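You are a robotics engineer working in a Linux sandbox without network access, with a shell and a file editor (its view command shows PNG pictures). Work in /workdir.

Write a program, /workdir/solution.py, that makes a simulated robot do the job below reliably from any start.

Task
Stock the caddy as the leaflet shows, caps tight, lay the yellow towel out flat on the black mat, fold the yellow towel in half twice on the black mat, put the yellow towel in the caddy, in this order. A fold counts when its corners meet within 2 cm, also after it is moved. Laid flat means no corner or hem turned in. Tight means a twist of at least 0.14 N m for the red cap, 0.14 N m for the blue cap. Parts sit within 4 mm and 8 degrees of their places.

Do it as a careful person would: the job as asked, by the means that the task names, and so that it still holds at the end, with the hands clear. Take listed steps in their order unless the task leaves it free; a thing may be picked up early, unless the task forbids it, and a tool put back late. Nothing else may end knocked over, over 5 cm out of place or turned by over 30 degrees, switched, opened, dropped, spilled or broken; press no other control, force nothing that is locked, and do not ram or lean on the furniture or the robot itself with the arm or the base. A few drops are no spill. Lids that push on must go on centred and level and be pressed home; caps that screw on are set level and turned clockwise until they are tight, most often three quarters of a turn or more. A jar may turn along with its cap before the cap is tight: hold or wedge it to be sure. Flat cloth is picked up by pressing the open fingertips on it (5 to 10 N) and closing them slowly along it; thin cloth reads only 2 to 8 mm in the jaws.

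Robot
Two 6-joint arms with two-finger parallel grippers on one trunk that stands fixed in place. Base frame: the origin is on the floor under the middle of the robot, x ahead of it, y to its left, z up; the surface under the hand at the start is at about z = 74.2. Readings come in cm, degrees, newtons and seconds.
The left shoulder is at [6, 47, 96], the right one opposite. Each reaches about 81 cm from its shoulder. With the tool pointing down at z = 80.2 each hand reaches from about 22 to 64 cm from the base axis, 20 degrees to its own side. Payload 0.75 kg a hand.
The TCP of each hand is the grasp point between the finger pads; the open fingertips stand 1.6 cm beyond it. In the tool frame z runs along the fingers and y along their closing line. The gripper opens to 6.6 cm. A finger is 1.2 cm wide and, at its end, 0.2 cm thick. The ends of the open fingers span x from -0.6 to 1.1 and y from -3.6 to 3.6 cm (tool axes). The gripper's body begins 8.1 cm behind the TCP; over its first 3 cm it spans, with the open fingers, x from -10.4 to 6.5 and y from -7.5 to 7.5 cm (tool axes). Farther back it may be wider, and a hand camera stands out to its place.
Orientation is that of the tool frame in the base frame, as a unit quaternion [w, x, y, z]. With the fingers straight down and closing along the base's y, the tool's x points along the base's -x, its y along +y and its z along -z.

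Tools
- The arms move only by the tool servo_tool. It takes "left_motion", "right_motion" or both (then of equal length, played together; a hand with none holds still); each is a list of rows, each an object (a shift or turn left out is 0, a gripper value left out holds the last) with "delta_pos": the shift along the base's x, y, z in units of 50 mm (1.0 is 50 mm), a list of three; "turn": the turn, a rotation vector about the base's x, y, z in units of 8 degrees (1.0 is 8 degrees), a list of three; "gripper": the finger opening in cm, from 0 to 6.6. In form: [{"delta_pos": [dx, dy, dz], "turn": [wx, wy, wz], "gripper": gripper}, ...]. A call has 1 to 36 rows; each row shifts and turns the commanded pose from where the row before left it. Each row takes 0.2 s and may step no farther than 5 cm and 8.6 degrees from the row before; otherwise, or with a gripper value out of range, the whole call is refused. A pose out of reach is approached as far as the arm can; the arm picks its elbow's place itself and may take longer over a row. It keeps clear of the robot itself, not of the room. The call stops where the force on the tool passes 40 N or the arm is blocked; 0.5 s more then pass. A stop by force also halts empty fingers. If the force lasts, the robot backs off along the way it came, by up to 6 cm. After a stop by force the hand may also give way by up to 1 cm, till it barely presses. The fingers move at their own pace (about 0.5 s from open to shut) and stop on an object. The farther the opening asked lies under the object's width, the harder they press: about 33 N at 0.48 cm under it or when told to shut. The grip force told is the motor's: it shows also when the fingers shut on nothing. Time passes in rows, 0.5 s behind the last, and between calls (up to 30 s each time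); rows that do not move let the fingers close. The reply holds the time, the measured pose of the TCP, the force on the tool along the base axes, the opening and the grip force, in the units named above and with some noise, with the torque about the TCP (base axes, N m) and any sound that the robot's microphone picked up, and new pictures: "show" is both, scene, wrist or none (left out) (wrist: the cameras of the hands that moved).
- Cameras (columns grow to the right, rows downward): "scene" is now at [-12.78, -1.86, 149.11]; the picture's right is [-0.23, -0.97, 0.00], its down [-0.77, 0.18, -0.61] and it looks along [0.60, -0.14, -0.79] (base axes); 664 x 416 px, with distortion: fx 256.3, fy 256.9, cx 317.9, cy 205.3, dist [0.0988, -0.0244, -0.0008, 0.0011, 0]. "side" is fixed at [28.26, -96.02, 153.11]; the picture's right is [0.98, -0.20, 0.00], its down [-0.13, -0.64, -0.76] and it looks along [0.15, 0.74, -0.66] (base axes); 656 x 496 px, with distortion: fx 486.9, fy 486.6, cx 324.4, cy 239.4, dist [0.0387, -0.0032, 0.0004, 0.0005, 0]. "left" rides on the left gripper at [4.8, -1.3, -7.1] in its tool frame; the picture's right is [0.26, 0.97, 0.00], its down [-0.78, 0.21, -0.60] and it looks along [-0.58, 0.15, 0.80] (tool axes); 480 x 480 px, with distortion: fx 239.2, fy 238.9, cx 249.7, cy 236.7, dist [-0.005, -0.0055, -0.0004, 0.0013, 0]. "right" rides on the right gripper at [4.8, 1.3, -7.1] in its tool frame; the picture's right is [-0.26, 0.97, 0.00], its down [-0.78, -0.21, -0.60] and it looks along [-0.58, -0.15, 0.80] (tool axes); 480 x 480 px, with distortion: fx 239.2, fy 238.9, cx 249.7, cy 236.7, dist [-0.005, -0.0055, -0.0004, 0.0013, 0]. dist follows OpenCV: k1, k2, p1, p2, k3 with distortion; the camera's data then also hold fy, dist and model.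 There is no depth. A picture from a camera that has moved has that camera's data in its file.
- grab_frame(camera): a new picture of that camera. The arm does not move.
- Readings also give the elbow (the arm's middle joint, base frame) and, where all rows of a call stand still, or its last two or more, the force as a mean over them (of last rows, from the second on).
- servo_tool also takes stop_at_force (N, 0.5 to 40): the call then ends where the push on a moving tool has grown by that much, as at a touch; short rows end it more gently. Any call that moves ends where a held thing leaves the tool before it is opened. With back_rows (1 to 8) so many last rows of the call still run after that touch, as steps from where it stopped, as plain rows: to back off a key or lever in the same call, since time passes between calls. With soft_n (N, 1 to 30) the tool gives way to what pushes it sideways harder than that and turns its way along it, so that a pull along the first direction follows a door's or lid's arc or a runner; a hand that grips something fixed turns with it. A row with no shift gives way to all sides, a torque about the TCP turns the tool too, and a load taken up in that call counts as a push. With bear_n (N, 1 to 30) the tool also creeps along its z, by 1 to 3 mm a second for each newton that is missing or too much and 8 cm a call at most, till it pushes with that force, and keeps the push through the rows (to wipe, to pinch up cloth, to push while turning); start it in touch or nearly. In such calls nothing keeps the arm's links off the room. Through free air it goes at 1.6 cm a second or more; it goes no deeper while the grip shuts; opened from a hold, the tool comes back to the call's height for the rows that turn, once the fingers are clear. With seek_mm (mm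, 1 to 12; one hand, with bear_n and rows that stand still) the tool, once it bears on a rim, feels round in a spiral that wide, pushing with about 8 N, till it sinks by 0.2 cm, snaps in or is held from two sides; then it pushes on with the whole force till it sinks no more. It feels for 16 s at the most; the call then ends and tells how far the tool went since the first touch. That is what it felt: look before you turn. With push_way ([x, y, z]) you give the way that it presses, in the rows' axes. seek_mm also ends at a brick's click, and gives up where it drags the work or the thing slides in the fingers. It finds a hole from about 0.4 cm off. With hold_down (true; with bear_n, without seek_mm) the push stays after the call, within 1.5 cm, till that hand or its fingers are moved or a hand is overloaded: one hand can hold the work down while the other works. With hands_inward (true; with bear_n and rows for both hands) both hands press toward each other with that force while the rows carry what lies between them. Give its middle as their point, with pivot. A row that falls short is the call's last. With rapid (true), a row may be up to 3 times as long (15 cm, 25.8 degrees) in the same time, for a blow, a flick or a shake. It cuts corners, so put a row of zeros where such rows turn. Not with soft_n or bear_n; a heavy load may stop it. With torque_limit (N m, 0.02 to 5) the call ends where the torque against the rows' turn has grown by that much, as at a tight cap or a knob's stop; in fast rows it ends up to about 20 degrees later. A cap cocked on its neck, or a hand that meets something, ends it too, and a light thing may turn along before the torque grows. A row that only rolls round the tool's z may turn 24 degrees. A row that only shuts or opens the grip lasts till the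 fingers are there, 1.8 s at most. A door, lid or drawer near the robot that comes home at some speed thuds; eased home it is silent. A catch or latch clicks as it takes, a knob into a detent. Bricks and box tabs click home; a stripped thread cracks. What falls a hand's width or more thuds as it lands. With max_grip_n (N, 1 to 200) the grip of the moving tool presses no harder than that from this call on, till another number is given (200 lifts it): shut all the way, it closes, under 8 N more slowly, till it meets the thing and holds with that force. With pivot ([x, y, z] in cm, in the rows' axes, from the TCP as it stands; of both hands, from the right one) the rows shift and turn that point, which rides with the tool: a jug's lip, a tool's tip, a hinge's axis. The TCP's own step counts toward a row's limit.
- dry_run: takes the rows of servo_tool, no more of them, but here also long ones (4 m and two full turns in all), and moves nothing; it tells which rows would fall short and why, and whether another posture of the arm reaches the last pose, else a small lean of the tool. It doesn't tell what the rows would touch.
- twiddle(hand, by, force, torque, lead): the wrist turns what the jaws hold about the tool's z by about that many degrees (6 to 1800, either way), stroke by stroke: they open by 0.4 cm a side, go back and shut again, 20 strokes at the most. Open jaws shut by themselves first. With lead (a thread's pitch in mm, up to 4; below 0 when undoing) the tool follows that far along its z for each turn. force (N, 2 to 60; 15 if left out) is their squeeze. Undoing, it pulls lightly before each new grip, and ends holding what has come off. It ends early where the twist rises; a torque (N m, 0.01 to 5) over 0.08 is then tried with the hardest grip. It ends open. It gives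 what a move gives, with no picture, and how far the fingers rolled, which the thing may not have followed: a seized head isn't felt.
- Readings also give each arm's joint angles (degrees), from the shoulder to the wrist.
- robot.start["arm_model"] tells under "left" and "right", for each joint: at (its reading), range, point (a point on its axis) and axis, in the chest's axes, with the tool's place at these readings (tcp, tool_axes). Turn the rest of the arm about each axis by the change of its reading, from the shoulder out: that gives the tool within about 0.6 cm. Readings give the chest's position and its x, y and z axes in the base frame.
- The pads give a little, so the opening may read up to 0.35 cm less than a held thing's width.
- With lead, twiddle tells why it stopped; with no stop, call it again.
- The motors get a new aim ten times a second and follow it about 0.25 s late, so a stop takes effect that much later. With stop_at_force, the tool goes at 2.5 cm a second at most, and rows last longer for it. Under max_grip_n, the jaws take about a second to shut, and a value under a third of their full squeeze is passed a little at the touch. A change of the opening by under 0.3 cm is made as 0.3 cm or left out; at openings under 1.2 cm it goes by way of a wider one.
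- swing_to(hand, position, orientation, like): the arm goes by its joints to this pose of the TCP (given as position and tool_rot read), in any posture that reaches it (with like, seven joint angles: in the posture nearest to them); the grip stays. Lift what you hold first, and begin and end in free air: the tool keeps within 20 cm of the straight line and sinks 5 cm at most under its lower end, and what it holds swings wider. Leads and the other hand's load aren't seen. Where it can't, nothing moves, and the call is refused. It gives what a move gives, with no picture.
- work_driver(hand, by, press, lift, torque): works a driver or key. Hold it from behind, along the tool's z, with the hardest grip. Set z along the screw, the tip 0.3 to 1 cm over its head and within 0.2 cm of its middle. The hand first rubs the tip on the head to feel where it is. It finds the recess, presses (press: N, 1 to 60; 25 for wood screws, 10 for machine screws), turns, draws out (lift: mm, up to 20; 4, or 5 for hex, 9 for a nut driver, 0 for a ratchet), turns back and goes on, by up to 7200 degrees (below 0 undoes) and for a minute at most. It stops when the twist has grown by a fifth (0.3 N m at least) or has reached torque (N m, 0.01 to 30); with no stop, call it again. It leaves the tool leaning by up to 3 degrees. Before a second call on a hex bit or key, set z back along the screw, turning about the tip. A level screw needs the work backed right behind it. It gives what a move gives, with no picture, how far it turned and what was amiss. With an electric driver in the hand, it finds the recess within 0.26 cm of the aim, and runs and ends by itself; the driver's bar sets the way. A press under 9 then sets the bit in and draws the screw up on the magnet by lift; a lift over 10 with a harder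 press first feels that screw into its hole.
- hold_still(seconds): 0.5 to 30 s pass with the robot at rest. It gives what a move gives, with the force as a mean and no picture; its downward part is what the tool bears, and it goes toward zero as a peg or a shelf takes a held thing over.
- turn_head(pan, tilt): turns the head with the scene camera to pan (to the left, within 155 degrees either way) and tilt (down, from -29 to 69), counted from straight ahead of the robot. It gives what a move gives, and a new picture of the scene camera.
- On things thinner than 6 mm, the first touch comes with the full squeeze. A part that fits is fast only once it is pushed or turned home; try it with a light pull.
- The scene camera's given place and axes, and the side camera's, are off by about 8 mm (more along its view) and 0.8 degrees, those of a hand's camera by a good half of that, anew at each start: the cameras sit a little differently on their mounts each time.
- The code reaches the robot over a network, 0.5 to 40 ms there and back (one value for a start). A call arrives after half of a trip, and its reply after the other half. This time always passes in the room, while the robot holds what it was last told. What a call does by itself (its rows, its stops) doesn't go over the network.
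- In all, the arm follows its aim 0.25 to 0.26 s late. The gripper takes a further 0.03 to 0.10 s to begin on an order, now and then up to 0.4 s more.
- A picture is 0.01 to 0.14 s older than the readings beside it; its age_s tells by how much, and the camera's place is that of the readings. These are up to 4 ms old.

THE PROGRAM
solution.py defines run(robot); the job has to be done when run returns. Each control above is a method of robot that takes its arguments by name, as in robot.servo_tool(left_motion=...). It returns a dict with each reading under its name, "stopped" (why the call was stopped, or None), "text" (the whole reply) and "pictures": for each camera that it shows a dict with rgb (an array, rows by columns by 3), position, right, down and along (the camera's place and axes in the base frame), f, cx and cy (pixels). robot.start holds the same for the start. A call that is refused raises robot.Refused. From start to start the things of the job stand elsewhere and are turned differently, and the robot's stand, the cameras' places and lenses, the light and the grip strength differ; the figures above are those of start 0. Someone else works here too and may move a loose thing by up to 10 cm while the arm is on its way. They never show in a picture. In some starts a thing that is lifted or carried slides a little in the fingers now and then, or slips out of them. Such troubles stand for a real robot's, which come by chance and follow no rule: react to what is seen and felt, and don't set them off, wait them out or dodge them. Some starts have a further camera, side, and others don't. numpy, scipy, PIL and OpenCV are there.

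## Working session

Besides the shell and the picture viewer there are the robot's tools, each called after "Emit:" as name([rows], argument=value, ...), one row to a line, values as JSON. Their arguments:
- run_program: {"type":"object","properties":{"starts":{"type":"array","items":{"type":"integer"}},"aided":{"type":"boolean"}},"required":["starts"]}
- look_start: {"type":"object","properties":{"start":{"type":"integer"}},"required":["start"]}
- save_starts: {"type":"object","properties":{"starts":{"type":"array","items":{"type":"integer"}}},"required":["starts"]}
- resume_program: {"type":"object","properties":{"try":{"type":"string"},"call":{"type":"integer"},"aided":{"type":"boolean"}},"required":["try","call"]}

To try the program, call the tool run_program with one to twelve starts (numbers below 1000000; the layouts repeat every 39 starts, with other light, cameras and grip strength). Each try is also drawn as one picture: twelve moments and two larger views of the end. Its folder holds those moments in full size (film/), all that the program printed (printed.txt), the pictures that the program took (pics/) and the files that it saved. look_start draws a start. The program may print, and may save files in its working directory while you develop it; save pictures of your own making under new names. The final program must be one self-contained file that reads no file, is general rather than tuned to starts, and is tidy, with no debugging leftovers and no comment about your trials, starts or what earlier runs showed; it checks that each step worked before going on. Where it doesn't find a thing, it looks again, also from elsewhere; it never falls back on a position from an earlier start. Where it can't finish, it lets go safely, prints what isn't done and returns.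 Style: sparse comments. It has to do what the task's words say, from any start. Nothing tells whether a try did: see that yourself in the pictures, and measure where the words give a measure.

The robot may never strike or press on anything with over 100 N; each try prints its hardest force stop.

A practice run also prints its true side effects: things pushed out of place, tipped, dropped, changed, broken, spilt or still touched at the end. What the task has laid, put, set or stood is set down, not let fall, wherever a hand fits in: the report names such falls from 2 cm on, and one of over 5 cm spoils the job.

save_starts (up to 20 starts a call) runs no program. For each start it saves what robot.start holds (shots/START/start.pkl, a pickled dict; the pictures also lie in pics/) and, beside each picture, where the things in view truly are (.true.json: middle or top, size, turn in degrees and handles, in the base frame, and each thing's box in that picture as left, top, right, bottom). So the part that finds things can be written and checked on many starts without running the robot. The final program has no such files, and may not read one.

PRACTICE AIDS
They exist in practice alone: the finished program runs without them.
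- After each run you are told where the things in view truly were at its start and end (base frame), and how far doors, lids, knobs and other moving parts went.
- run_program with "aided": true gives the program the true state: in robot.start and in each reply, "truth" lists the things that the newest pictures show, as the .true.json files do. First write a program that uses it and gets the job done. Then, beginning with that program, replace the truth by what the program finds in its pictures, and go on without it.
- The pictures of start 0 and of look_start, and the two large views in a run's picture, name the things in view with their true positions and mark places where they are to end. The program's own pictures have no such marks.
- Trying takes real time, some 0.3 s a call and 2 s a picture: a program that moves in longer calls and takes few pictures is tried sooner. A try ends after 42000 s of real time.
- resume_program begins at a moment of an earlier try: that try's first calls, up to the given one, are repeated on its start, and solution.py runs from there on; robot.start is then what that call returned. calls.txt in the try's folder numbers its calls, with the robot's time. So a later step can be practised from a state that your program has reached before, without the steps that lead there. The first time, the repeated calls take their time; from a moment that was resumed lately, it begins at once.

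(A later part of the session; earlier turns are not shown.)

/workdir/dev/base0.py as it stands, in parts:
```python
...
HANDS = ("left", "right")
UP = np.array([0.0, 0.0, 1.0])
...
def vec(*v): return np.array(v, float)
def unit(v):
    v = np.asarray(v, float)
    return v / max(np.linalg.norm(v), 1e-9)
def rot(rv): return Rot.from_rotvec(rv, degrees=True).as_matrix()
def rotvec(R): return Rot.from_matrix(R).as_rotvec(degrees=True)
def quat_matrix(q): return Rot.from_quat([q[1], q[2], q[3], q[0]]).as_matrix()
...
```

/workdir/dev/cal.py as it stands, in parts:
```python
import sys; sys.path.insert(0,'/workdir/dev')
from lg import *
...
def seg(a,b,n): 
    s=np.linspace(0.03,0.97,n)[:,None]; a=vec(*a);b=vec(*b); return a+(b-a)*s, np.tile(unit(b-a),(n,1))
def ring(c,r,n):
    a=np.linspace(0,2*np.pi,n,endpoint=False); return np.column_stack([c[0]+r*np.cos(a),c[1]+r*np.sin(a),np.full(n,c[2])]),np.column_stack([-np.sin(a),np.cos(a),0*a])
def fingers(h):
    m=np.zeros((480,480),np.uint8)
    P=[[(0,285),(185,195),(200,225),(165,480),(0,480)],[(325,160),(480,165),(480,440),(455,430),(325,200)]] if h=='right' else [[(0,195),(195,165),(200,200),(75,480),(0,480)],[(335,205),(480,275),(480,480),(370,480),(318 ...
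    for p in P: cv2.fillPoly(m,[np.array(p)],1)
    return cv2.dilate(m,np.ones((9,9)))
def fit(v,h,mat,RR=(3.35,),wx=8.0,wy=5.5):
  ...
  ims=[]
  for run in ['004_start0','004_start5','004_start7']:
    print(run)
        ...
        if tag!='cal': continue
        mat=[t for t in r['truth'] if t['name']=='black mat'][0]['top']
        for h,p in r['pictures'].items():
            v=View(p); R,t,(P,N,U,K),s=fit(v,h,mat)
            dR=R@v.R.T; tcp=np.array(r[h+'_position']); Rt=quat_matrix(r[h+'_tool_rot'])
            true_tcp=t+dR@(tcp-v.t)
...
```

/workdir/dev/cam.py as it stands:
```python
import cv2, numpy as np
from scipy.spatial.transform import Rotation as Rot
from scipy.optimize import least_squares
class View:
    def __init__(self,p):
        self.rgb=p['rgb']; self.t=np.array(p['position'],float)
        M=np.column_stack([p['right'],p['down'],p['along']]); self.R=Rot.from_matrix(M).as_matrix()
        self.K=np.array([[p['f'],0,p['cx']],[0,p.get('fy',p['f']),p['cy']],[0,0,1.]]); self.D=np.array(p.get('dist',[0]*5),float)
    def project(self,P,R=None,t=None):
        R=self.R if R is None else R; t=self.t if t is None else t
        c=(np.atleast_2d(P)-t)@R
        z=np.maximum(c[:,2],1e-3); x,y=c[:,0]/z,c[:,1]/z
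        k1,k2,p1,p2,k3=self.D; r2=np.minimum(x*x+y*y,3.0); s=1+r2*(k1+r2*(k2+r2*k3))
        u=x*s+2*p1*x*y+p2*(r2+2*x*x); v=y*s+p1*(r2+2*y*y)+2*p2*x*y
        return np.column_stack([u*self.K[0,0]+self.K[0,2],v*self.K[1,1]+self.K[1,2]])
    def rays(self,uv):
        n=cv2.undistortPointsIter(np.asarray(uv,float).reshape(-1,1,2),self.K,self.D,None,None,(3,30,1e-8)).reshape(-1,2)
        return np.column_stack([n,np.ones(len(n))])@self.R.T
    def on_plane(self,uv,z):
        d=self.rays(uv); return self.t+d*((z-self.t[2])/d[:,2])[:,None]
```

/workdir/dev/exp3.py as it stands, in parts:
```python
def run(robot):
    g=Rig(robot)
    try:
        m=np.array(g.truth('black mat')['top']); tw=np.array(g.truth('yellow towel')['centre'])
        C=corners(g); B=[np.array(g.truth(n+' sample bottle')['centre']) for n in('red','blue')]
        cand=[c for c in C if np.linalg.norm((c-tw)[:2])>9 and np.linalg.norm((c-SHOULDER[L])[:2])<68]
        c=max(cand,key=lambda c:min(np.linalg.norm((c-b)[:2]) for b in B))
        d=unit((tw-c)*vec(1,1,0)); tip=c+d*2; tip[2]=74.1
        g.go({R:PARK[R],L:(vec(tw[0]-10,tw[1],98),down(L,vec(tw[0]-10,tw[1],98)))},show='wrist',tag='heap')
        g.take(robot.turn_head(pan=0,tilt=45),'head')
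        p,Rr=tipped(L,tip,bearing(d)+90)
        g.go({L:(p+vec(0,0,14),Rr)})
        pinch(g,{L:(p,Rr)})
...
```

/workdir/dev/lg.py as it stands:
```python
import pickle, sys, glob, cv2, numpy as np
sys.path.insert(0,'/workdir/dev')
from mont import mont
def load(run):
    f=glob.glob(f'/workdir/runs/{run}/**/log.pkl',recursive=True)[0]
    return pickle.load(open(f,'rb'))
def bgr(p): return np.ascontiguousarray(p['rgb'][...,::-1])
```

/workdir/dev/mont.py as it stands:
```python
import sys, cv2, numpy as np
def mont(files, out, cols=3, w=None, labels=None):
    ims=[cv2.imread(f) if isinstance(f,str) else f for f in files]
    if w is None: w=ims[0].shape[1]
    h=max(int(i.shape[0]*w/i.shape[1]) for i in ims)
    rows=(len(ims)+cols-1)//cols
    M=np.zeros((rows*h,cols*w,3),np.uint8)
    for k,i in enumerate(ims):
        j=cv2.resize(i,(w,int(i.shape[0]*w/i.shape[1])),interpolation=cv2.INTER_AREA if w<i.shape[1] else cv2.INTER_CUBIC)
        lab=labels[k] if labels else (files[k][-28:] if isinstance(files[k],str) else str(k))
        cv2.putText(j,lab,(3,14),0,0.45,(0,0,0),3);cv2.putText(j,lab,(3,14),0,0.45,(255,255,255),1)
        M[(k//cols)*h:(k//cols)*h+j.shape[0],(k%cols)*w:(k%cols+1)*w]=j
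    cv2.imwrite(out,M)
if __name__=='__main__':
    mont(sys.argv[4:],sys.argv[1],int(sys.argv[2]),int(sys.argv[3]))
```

```bash
cd /workdir
python3 - <<'E'
import sys; sys.path.insert(0,'dev')
from lg import *
ims=[];labs=[]
for s in [0,1,4,6,23,32]:
    for tag,r in load(f'005_start{s}'):
        for c,p in r['pictures'].items():
            if (tag,c) in (('lift','left'),('hang','right'),('laid','right')): 
                im=bgr(p)
                if tag=='hang': im=np.ascontiguousarray(im[::-1,::-1])
                ims.append(im); labs.append(f'{s} {tag} {c}')
ims=[ims[j*3+i] for i in range(3) for j in range(6)]; labs=[labs[j*3+i] for i in range(3) for j in range(6)]
mont(ims,'v/a.png',6,330,labs)
E
```

```text
(no output)
```

View /workdir/v/a.png

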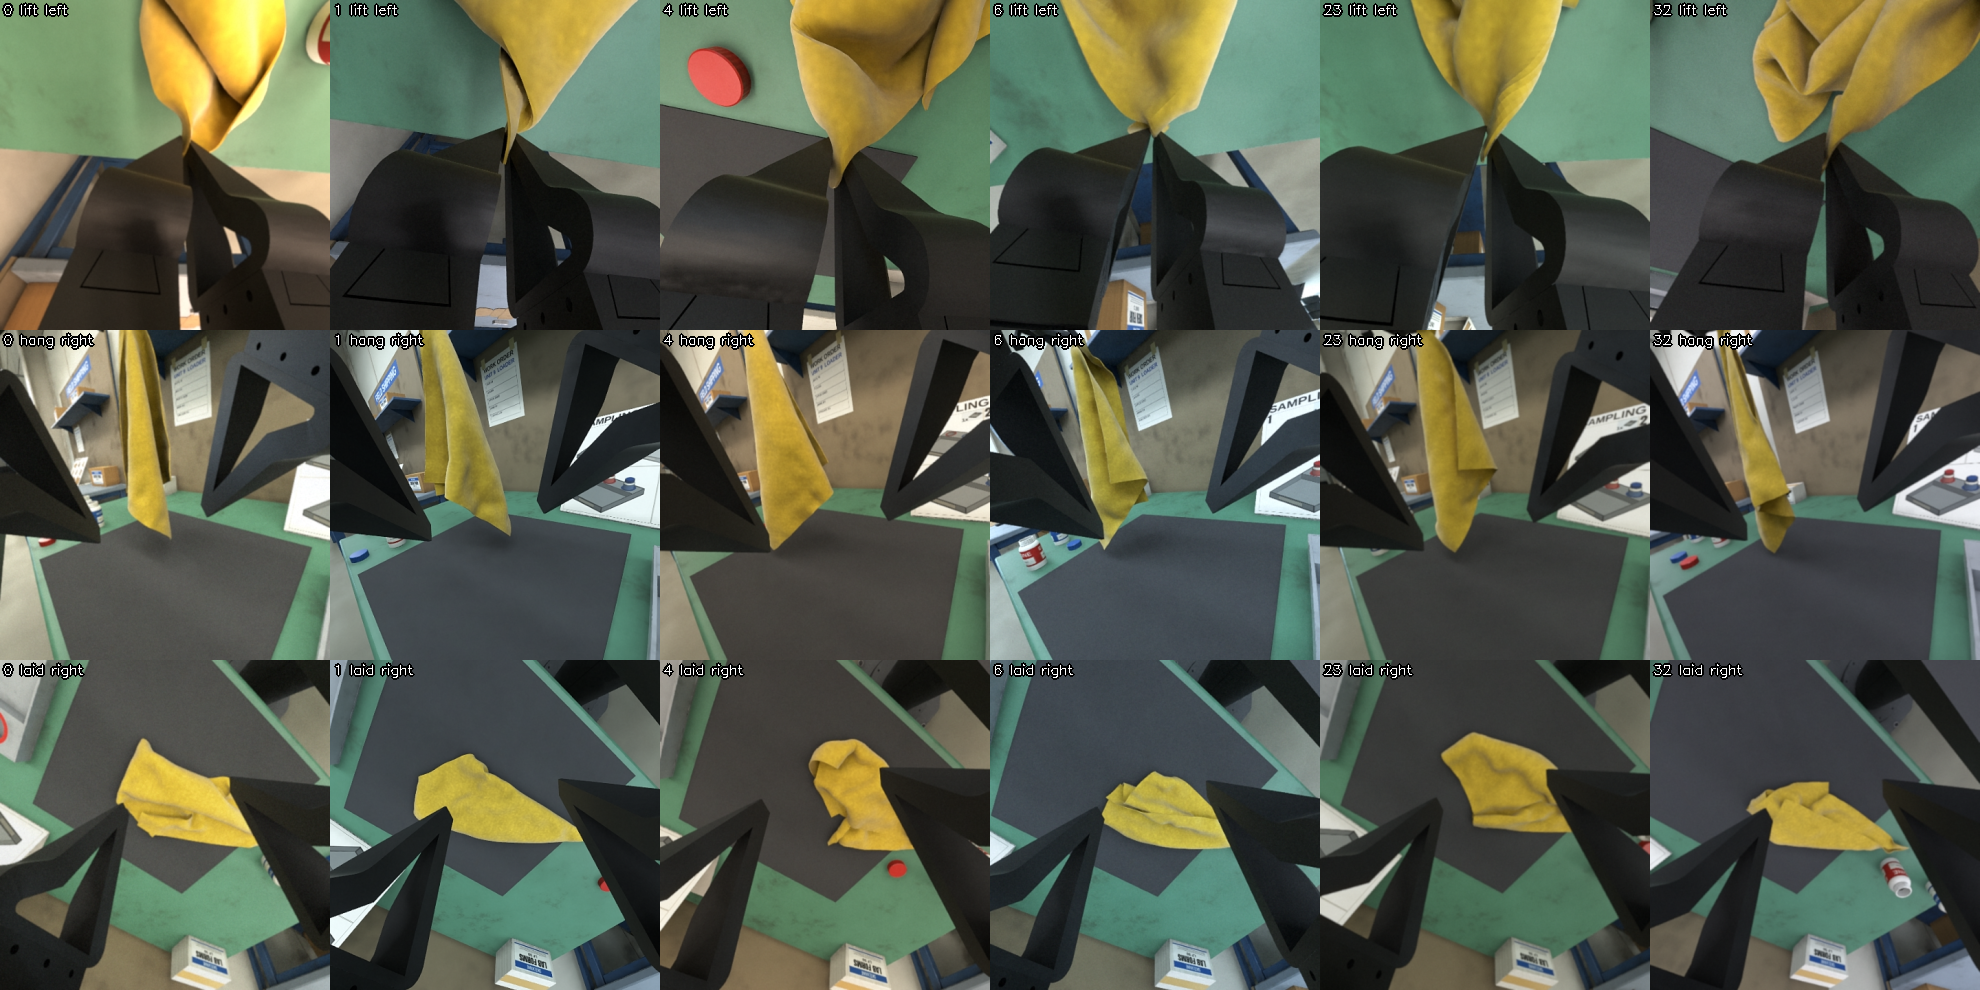

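```bash
cd /workdir
cat > dev/geo.py <<'E'
import sys; sys.path.insert(0,'/workdir/dev')
from cal import *
def hits(v,F,P,T,R,t,rng,M):
    u=v.project(P,R,t); tt=v.project(P+T*0.01,R,t)-u; tt/=np.linalg.norm(tt,axis=1)[:,None]+1e-9
    nn=np.column_stack([-tt[:,1],tt[:,0]])
    s=np.arange(-rng,rng+.01,0.5); S=u[:,None]+nn[:,None]*s[None,:,None]
    gr=-np.gradient(map_coordinates(F,[S[...,1],S[...,0]],order=1,mode='nearest'),axis=1)
    gr[map_coordinates(M,[S[...,1],S[...,0]],order=0,cval=1)>0]=0
    j=np.clip(gr.argmax(1),1,len(s)-2); i=np.arange(len(j)); a,b,c=gr[i,j-1],gr[i,j],gr[i,j+1]
    return u+nn*(s[j]+.5*np.clip(.5*(a-c)/(a-2*b+c-1e-9),-1,1))[:,None],nn,(b>1.5)&(((P-t)@R)[:,2]>3)
def model(G,mat,t):
    x,y,z=mat; C=[(x-21,y-22,z),(x+21,y-22,z),(x+21,y+22,z),(x-21,y+22,z)]
    it=[('mat',)+seg(C[i],C[(i+1)%4],50) for i in range(4)]
    cx,cy=x-3,y-36.5; C=[vec(cx-14.8,cy-11.3,0),vec(cx+14.8,cy-11.3,0),vec(cx+14.8,cy+11.3,0),vec(cx-14.8,cy+11.3,0)]
    for i in range(4):
        a,b=C[i],C[(i+1)%4]; zz=vec(0,0,74 if np.dot(t-a,np.cross(b-a,UP))>0 else 77.6)
        it.append(('mat',)+seg(a+zz,b+zz,30))
    for k,sg in(('red',1),('blue',-1)):
        it.append((k,)+ring((cx+G[0],cy+sg*G[1],G[4]),G[2],40))
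        P,T=ring((cx+G[0],cy+sg*G[1],G[4]),G[3],40); it.append((k,P,-T))
    return it
G=np.array([11.0,5.6,3.2,2.6,77.6]); V=[]
for run in ['004_start0','004_start5','004_start7']:
    for tag,r in load(run):
        if tag=='cal' and 'right' in r['pictures']:
            mat=[t for t in r['truth'] if t['name']=='black mat'][0]['top']
            if r['right_position'][1]-mat[1]>-25: continue
            v=View(r['pictures']['right']); f=cv2.GaussianBlur(v.rgb.astype(np.float32),(0,0),0.8); r_,g,b=f[...,0],f[...,1],f[...,2]
            e={'004_start0':(-1.2,-1.4,4.2),'004_start5':(-1.3,.2,-2.8),'004_start7':(-1.4,.9,2.6)}[run]
            V.append([v,{'mat':-(g-(r_+b)/2),'red':r_-(g+b)/2,'blue':b-(r_+g)/2},mat,np.r_[e,0,0,0]])
M=fingers('right')
for rng in(20,14,8,5,3,3):
    H=[]
    for v,F,mat,x in V:
        R,t=rot(x[:3])@v.R,v.t+x[3:]
        h=[hits(v,F[k],P,T,R,t,rng,M) for k,P,T in model(G,mat,v.t)]
        H.append([np.concatenate(a) for a in zip(*h)])
    def res(z):
        out=[]
        for (v,F,mat,_),(U,N,ok),x in zip(V,H,z[5:].reshape(-1,6)):
            P=np.vstack([m[1] for m in model(z[:5],mat,v.t)])
            out.append(((v.project(P,rot(x[:3])@v.R,v.t+x[3:])-U)*N).sum(1)[ok])
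        return np.concatenate(out+[(z[5:]-z0[5:])*.5,(z[:5]-G)*(1 if rng<10 else 30)])
    z0=np.concatenate([G]+[a[3] for a in V])
    s=least_squares(res,z0,loss='cauchy',f_scale=rng/6,max_nfev=8); G=s.x[:5]
    for a,x in zip(V,s.x[5:].reshape(-1,6)): a[3]=x
    print(G.round(3),np.median(abs(s.fun)).round(2))
for a in V: print(a[3].round(2))
E
python3 dev/geo.py; python3 - <<'E'
import sys; sys.path.insert(0,'/workdir/dev')
from cal import *
for h in HANDS:
    T=[]
    for tag,r in load('004_start0'):
        if h in r['pictures']:
            v=View(r['pictures'][h]); Rt=quat_matrix(r[h+'_tool_rot']); T.append(np.r_[Rt.T@(v.t-r[h+'_position']),rotvec(Rt.T@v.R)])
    print(h,np.mean(T,0).round(3),np.std(T,0).round(3))
ims=[]
for run,k in(('004_start0',16),('004_start5',17)):
    r=[r for t,r in load(run) if t=='cal'][k]; mat=[t for t in r['truth'] if t['name']=='black mat'][0]['top']
    v=View(r['pictures']['left']); R,t,_,s=fit(v,'left',mat)
    for n in('red','blue'):
        c=np.array([t_ for t_ in r['truth'] if t_['name']==n+' sample bottle'][0]['centre'])
        side=unit(np.cross(UP,c-t)); Y,Z=np.meshgrid(np.arange(-4,4,.025),np.arange(85,71,-.025))
        u=v.project(c*vec(1,1,0)+Y.reshape(-1,1)*side+Z.reshape(-1,1)*UP,R,t).reshape(*Y.shape,2).astype(np.float32)
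        im=cv2.remap(bgr(r['pictures']['left']),u[...,0],u[...,1],cv2.INTER_CUBIC)
        for z in range(72,85): cv2.line(im,(0,(85-z)*40),(12,(85-z)*40),(0,0,0),1); cv2.putText(im,str(z),(14,(85-z)*40+4),0,.35,(0,0,0))
        for y in range(-3,4): cv2.line(im,((y+4)*40,0),((y+4)*40,25),(0,0,0),1)
        ims.append(im)
mont(ims,'v/a.png',4,320)
E
```

```text
[11.104  5.806  3.116  2.436 77.564] 0.72
[10.944  5.803  3.181  2.516 77.677] 0.21
[10.952  5.788  3.176  2.514 77.677] 0.12
[10.969  5.787  3.174  2.512 77.658] 0.11
[10.974  5.791  3.175  2.514 77.648] 0.1
[10.973  5.79   3.175  2.514 77.65 ] 0.11
[-1.5  -0.35  4.39 -0.49 -0.49  0.48]
[-1.66 -0.62  4.48  0.05 -0.47  0.57]
[-1.13 -0.2   4.7  -0.85 -0.07  0.42]
[-0.98 -0.46  4.49 -0.47 -0.5   0.4 ]
[-2.43 -1.17  4.46 -0.19 -0.74  0.37]
[-0.92  0.88 -2.67 -0.58  0.73 -0.16]
[-0.52  0.9  -2.66 -0.77  0.07 -0.11]
[-0.79  0.99 -2.59  0.05  1.03 -0.25]
[-1.37  0.96 -2.66 -0.5   0.89 -0.09]
[ 0.59  1.64 -2.17 -0.73  0.39 -0.41]
[-0.59  2.17  3.44  0.33  0.05  0.41]
[-0.7   1.58  2.59  0.46  0.07  0.41]
[-0.48  1.46  3.64  0.05 -0.17  0.14]
[-0.25  1.18  2.38  0.58 -0.12  0.12]
[-1.19  1.37  3.2   0.45  0.02  0.29]
left [  4.771  -1.291  -7.069 -31.18  -24.049  72.426] [0.013 0.035 0.012 0.043 0.064 0.048]
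right [  4.713   1.281  -7.089 -25.634 -33.42  100.769] [0.06  0.085 0.026 0.056 0.065 0.052]
```

View /workdir/v/a.png

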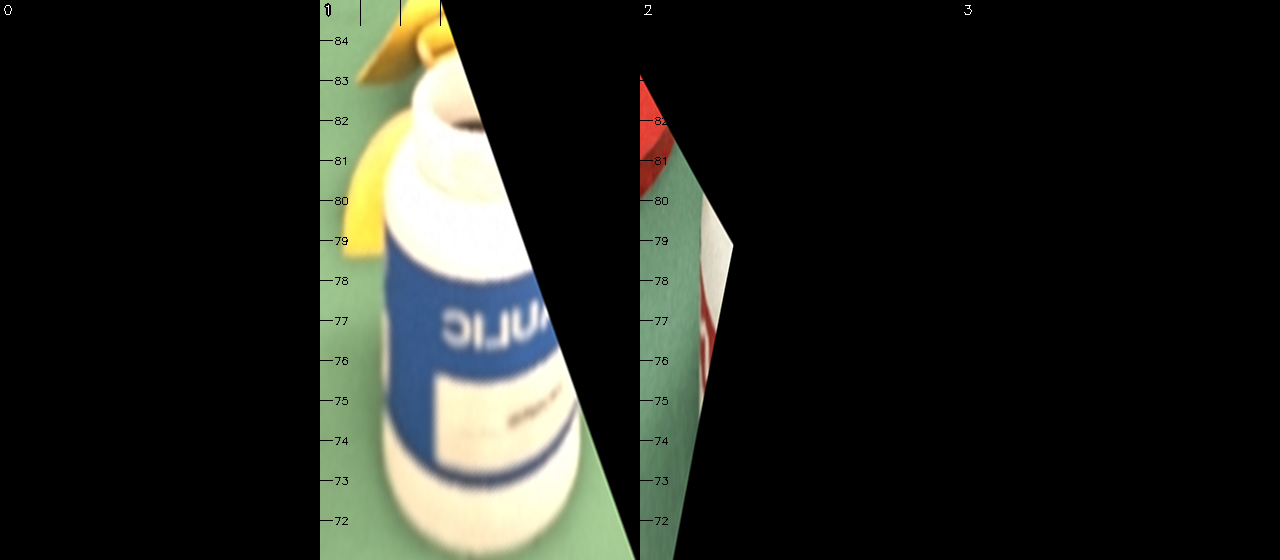

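```bash
cd /workdir; ls; ls dev runs v | head -100; wc -l dev/*.py
```

```text
dev
pics
runs
shots
solution.py
start0
v
dev:
base0.py
cal.py
cal2.py
cam.py
cl0.py
exp2.py
exp3.py
fing.py
geo.py
lg.py
mont.py
table.py

runs:
003_start0
004_start0
004_start5
004_start7
005_start0
005_start1
005_start10
005_start11
005_start19
005_start21
005_start23
005_start32
005_start33
005_start4
005_start6
005_start7

v:
a.png
m1.png
m2.png
   98 dev/base0.py
   56 dev/cal.py
   35 dev/cal2.py
   20 dev/cam.py
   31 dev/cl0.py
   37 dev/exp2.py
   30 dev/exp3.py
   60 dev/fing.py
   48 dev/geo.py
    7 dev/lg.py
   15 dev/mont.py
   12 dev/table.py
  449 total
```

```bash
cd /workdir; cat dev/base0.py dev/cl0.py dev/exp3.py
```

```text
import math, time, pickle
import cv2
import numpy as np
from scipy.spatial.transform import Rotation as Rot

HANDS = ("left", "right")
UP = np.array([0.0, 0.0, 1.0])
UPPER_ARM, FOREARM, HAND, UPPER_ARM_BEND = 30.58, 30.0, 19.97, 11.25
def vec(*v): return np.array(v, float)
def unit(v):
    v = np.asarray(v, float)
    return v / max(np.linalg.norm(v), 1e-9)
def rot(rv): return Rot.from_rotvec(rv, degrees=True).as_matrix()
def rotvec(R): return Rot.from_matrix(R).as_rotvec(degrees=True)
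def quat_matrix(q): return Rot.from_quat([q[1], q[2], q[3], q[0]]).as_matrix()
def heading(deg): return vec(math.cos(math.radians(deg)), math.sin(math.radians(deg)), 0)
def bearing(v): return math.degrees(math.atan2(v[1], v[0]))
def wrap(a, period=360.0): return (a + period / 2) % period - period / 2
def tool(yaw=0.0, lean=0.0):
    return rot([0, 0, yaw]) @ rot([0, -lean, 0]) @ np.diag([-1.0, 1.0, -1.0])
SHOULDER={'left':vec(6,47,96),'right':vec(6,-47,96)}

def joints(hand, p, R):
    w = p - HAND * R[:, 2] - SHOULDER[hand]
    r, d = math.hypot(w[0], w[1]), np.linalg.norm(w)
    if not 8 < d < UPPER_ARM + FOREARM - 0.01: return None
    inner = math.degrees(math.acos((UPPER_ARM**2 + d * d - FOREARM**2) / (2 * UPPER_ARM * d)))
    elbow = math.degrees(math.acos((UPPER_ARM**2 + FOREARM**2 - d * d) / (2 * UPPER_ARM * FOREARM)))
    upper = math.degrees(math.atan2(r, w[2])) - inner
    fore = upper + 180 - elbow
    F = rot([0, 0, bearing(w)]) @ rot([0, fore, 0])
    M = F.T @ R
    pitch = math.degrees(math.acos(np.clip(M[2, 2], -1, 1)))
    roll = math.degrees(math.atan2(M[1, 2], M[0, 2]))
    if abs(roll) > 90: roll, pitch = wrap(roll + 180), -pitch
    N = (rot([0, 0, roll]) @ rot([0, pitch, 0])).T @ M
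    return vec(bearing(w), upper - UPPER_ARM_BEND, 180 - elbow + UPPER_ARM_BEND, roll, pitch, bearing(N[:, 0]))

def reachable(hand,p,R):
    q=joints(hand,p,R)
    return q is not None and -95<q[1]<64 and 30<q[2]<165 and -98<q[4]<120 and abs(q[5])<165

def down(hand,p,lean=0):
    yaw=bearing(p-SHOULDER[hand])
    for l in np.arange(lean,100,3):
        if reachable(hand,p,tool(yaw,l)): return tool(yaw,l)
    raise RuntimeError('unreachable %s %s'%(hand,p))

class Rig:
    def __init__(self, robot):
        self.robot=robot; self.log=[]
        self.take(robot.start)
        self.aim={h:(self.p[h].copy(),self.R[h].copy()) for h in HANDS}
    def take(self,r,tag=''):
        self.last=r
        self.p={h:np.array(r[h+'_position']) for h in HANDS}
        self.R={h:quat_matrix(r[h+'_tool_rot']) for h in HANDS}
        if r.get('pictures'):
            self.log.append((tag,r))
        return r
    def save(self):
        pickle.dump(self.log,open('log.pkl','wb'))
    def truth(self,name):
        return [t for t in self.last['truth'] if t['name']==name][0]
    def go(self,goals,step=4.5,grip=None,tag='',**kw):
        # goals: hand -> list of (p,R)
        goals={h:(g if isinstance(g,list) else [g]) for h,g in goals.items()}
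        rows={h:[] for h in goals}
        for k in range(len(next(iter(goals.values())))):
            d={h:(np.array(goals[h][k][0])-self.aim[h][0],rotvec(goals[h][k][1]@self.aim[h][1].T)) for h in goals}
            n=max(max(1,math.ceil(np.linalg.norm(a)/step),math.ceil(np.linalg.norm(b)/8.4)) for a,b in d.values())
            for h,(a,b) in d.items():
                for _ in range(n):
                    row={'delta_pos':(a/n/5).tolist(),'turn':(b/n/8).tolist()}
                    if grip is not None: row['gripper']=grip
                    rows[h].append(row)
                self.aim[h]=(np.array(goals[h][k][0],float),goals[h][k][1])
        N=len(next(iter(rows.values())))
        t=time.time()
        for i in range(0,N,36):
            k=dict(kw)
            if i+36<N: k.pop('show',None)
            r=self.take(self.robot.servo_tool(**{h+'_motion':rows[h][i:i+36] for h in rows},**k),tag)
            if r['stopped']: break
        for h in goals:
            print(tag,h,'aim',np.round(self.aim[h][0],1),'err',np.round(self.p[h]-self.aim[h][0],2),np.round(rotvec(self.R[h]@self.aim[h][1].T),1),'F',r[h+'_ft_force'],'w',r[h+'_grip_width'],'t',r['clock'],'real',round(time.time()-t,1),r['stopped'] or '')
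            if r['stopped'] or 'bear_n' in kw: self.aim[h]=(self.p[h].copy(),self.aim[h][1])
        return r
    def jaws(self,h,widths,**kw):
        r=self.take(self.robot.servo_tool(**{h+'_motion':[{'gripper':float(w)} for w in widths]},**kw))
        print('jaws',h,r[h+'_grip_width'],r[h+'_finger_force'],np.round(self.p[h],2),r[h+'_ft_force'],r['clock'],r['stopped'] or '')
        if r['stopped'] or 'bear_n' in kw: self.aim[h]=(self.p[h].copy(),self.aim[h][1])
        return r
    def grab(self,c,tag=''):
        r=self.robot.grab_frame(camera=c)
        full=dict(self.last); full.update(r)
        self.log.append((tag,full)); self.last=full
        return r
L,R='left','right'
PARK={L:(vec(25,42,104),tool(-15,0)),R:(vec(25,-42,104),tool(15,0))}
TIP=vec(0.3,0,1.6)
def tipped(h,tip,close,lean=0):
    # tool pose with the fingertips at tip, closing along heading 'close'
    out=bearing(tip-SHOULDER[h]); yaw=out+wrap(close-90-out,180)
    for l in np.arange(lean,43,3):
        for dy in (0,10,20,30,45,60,90):
            y=yaw+np.clip(out-yaw,-dy,dy)
            if dy>0 and l<24: continue
            Rr=tool(y,l)
            if reachable(h,tip-Rr@TIP,Rr) and reachable(h,tip-Rr@TIP+vec(0,0,4),Rr): return tip-Rr@TIP,Rr
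    raise RuntimeError('unreachable %s'%tip)
def corners(g): return np.array(g.truth('yellow towel')['own_corners'])
def report(g,tag):
    t=g.truth('yellow towel'); print('##',tag,t['own_corners'],t['lies_open'],t['top_z'],g.last['clock'])
def pinch(g,goals,width=4.0,force=6):
    g.go({h:(p+vec(0,0,6),Rr) for h,(p,Rr) in goals.items()},grip=width,tag='over')
    g.go({h:(p+vec(0,0,1.2),Rr) for h,(p,Rr) in goals.items()},step=2.5,tag='near')
    for h,(p,Rr) in goals.items():
        e=p+vec(0,0,1.0)-g.p[h]
        g.go({h:(g.aim[h][0]+e,Rr)},show='wrist',tag='near')
        g.jaws(h,[width]*5,bear_n=force,push_way=[0,0,-1])
        g.jaws(h,[width-1,width-2,1.2,0,0],bear_n=force,push_way=[0,0,-1])
def topview(g,c,tag,h=R):
    s=1 if h==L else -1
    for yaw,lean in((bearing(c-SHOULDER[h]),-10),(bearing(c-SHOULDER[h]),0),(bearing(c-SHOULDER[h]),10)):
      for back in (0,4,8,12,16):
        p=vec(c[0],c[1],99)-heading(yaw)*(back+2)
        if reachable(h,p,tool(yaw,lean)):
            g.go({h:(p,tool(yaw,lean))},grip=6.6,show='both',tag=tag); report(g,tag); return
def run(robot):
    g=Rig(robot)
    try:
        m=np.array(g.truth('black mat')['top']); tw=np.array(g.truth('yellow towel')['centre'])
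        C=corners(g); B=[np.array(g.truth(n+' sample bottle')['centre']) for n in('red','blue')]
        cand=[c for c in C if np.linalg.norm((c-tw)[:2])>9 and np.linalg.norm((c-SHOULDER[L])[:2])<68]
        c=max(cand,key=lambda c:min(np.linalg.norm((c-b)[:2]) for b in B))
        d=unit((tw-c)*vec(1,1,0)); tip=c+d*2; tip[2]=74.1
        g.go({R:PARK[R],L:(vec(tw[0]-10,tw[1],98),down(L,vec(tw[0]-10,tw[1],98)))},show='wrist',tag='heap')
        g.take(robot.turn_head(pan=0,tilt=45),'head')
        p,Rr=tipped(L,tip,bearing(d)+90)
        g.go({L:(p+vec(0,0,14),Rr)})
        pinch(g,{L:(p,Rr)})
        g.go({L:(p+vec(0,0,10),Rr)},show='wrist',tag='lift')
        a=vec(tw[0]-6,tw[1],121); b=vec(44,-4,121)
        g.go({L:[(a,down(L,a,35)),(b,down(L,b,35))]},tag='hang')
        g.go({R:(vec(30,-26,92),tool(55,40))},show='both',tag='hang'); report(g,'hang')
        g.grab('side','hang')
        g.go({R:PARK[R]})
        b1=vec(46,-12,116); e=vec(40,24,77.5)
        for bb in B:
            e[1]=min(e[1],bb[1]-6) if bb[1]>18 else e[1]
        if min(bb[1] for bb in B)<20: b1=vec(m[0]+14,6,116); e=vec(m[0]-14,-2,77.5)
        mid=b1*0.75+e*0.25; mid[2]=b1[2]*.6+e[2]*.4
        g.go({L:[(b1,down(L,b1,35)),(mid,down(L,mid,20)),(e,down(L,e))]},step=4,tag='lay')
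        g.jaws(L,[3])
        g.go({L:[(e+vec(0,0,14),down(L,e+vec(0,0,14))),PARK[L]]},show='scene',tag='laid')
        topview(g,corners(g).mean(0),'laid')
    finally:
        g.save()
```

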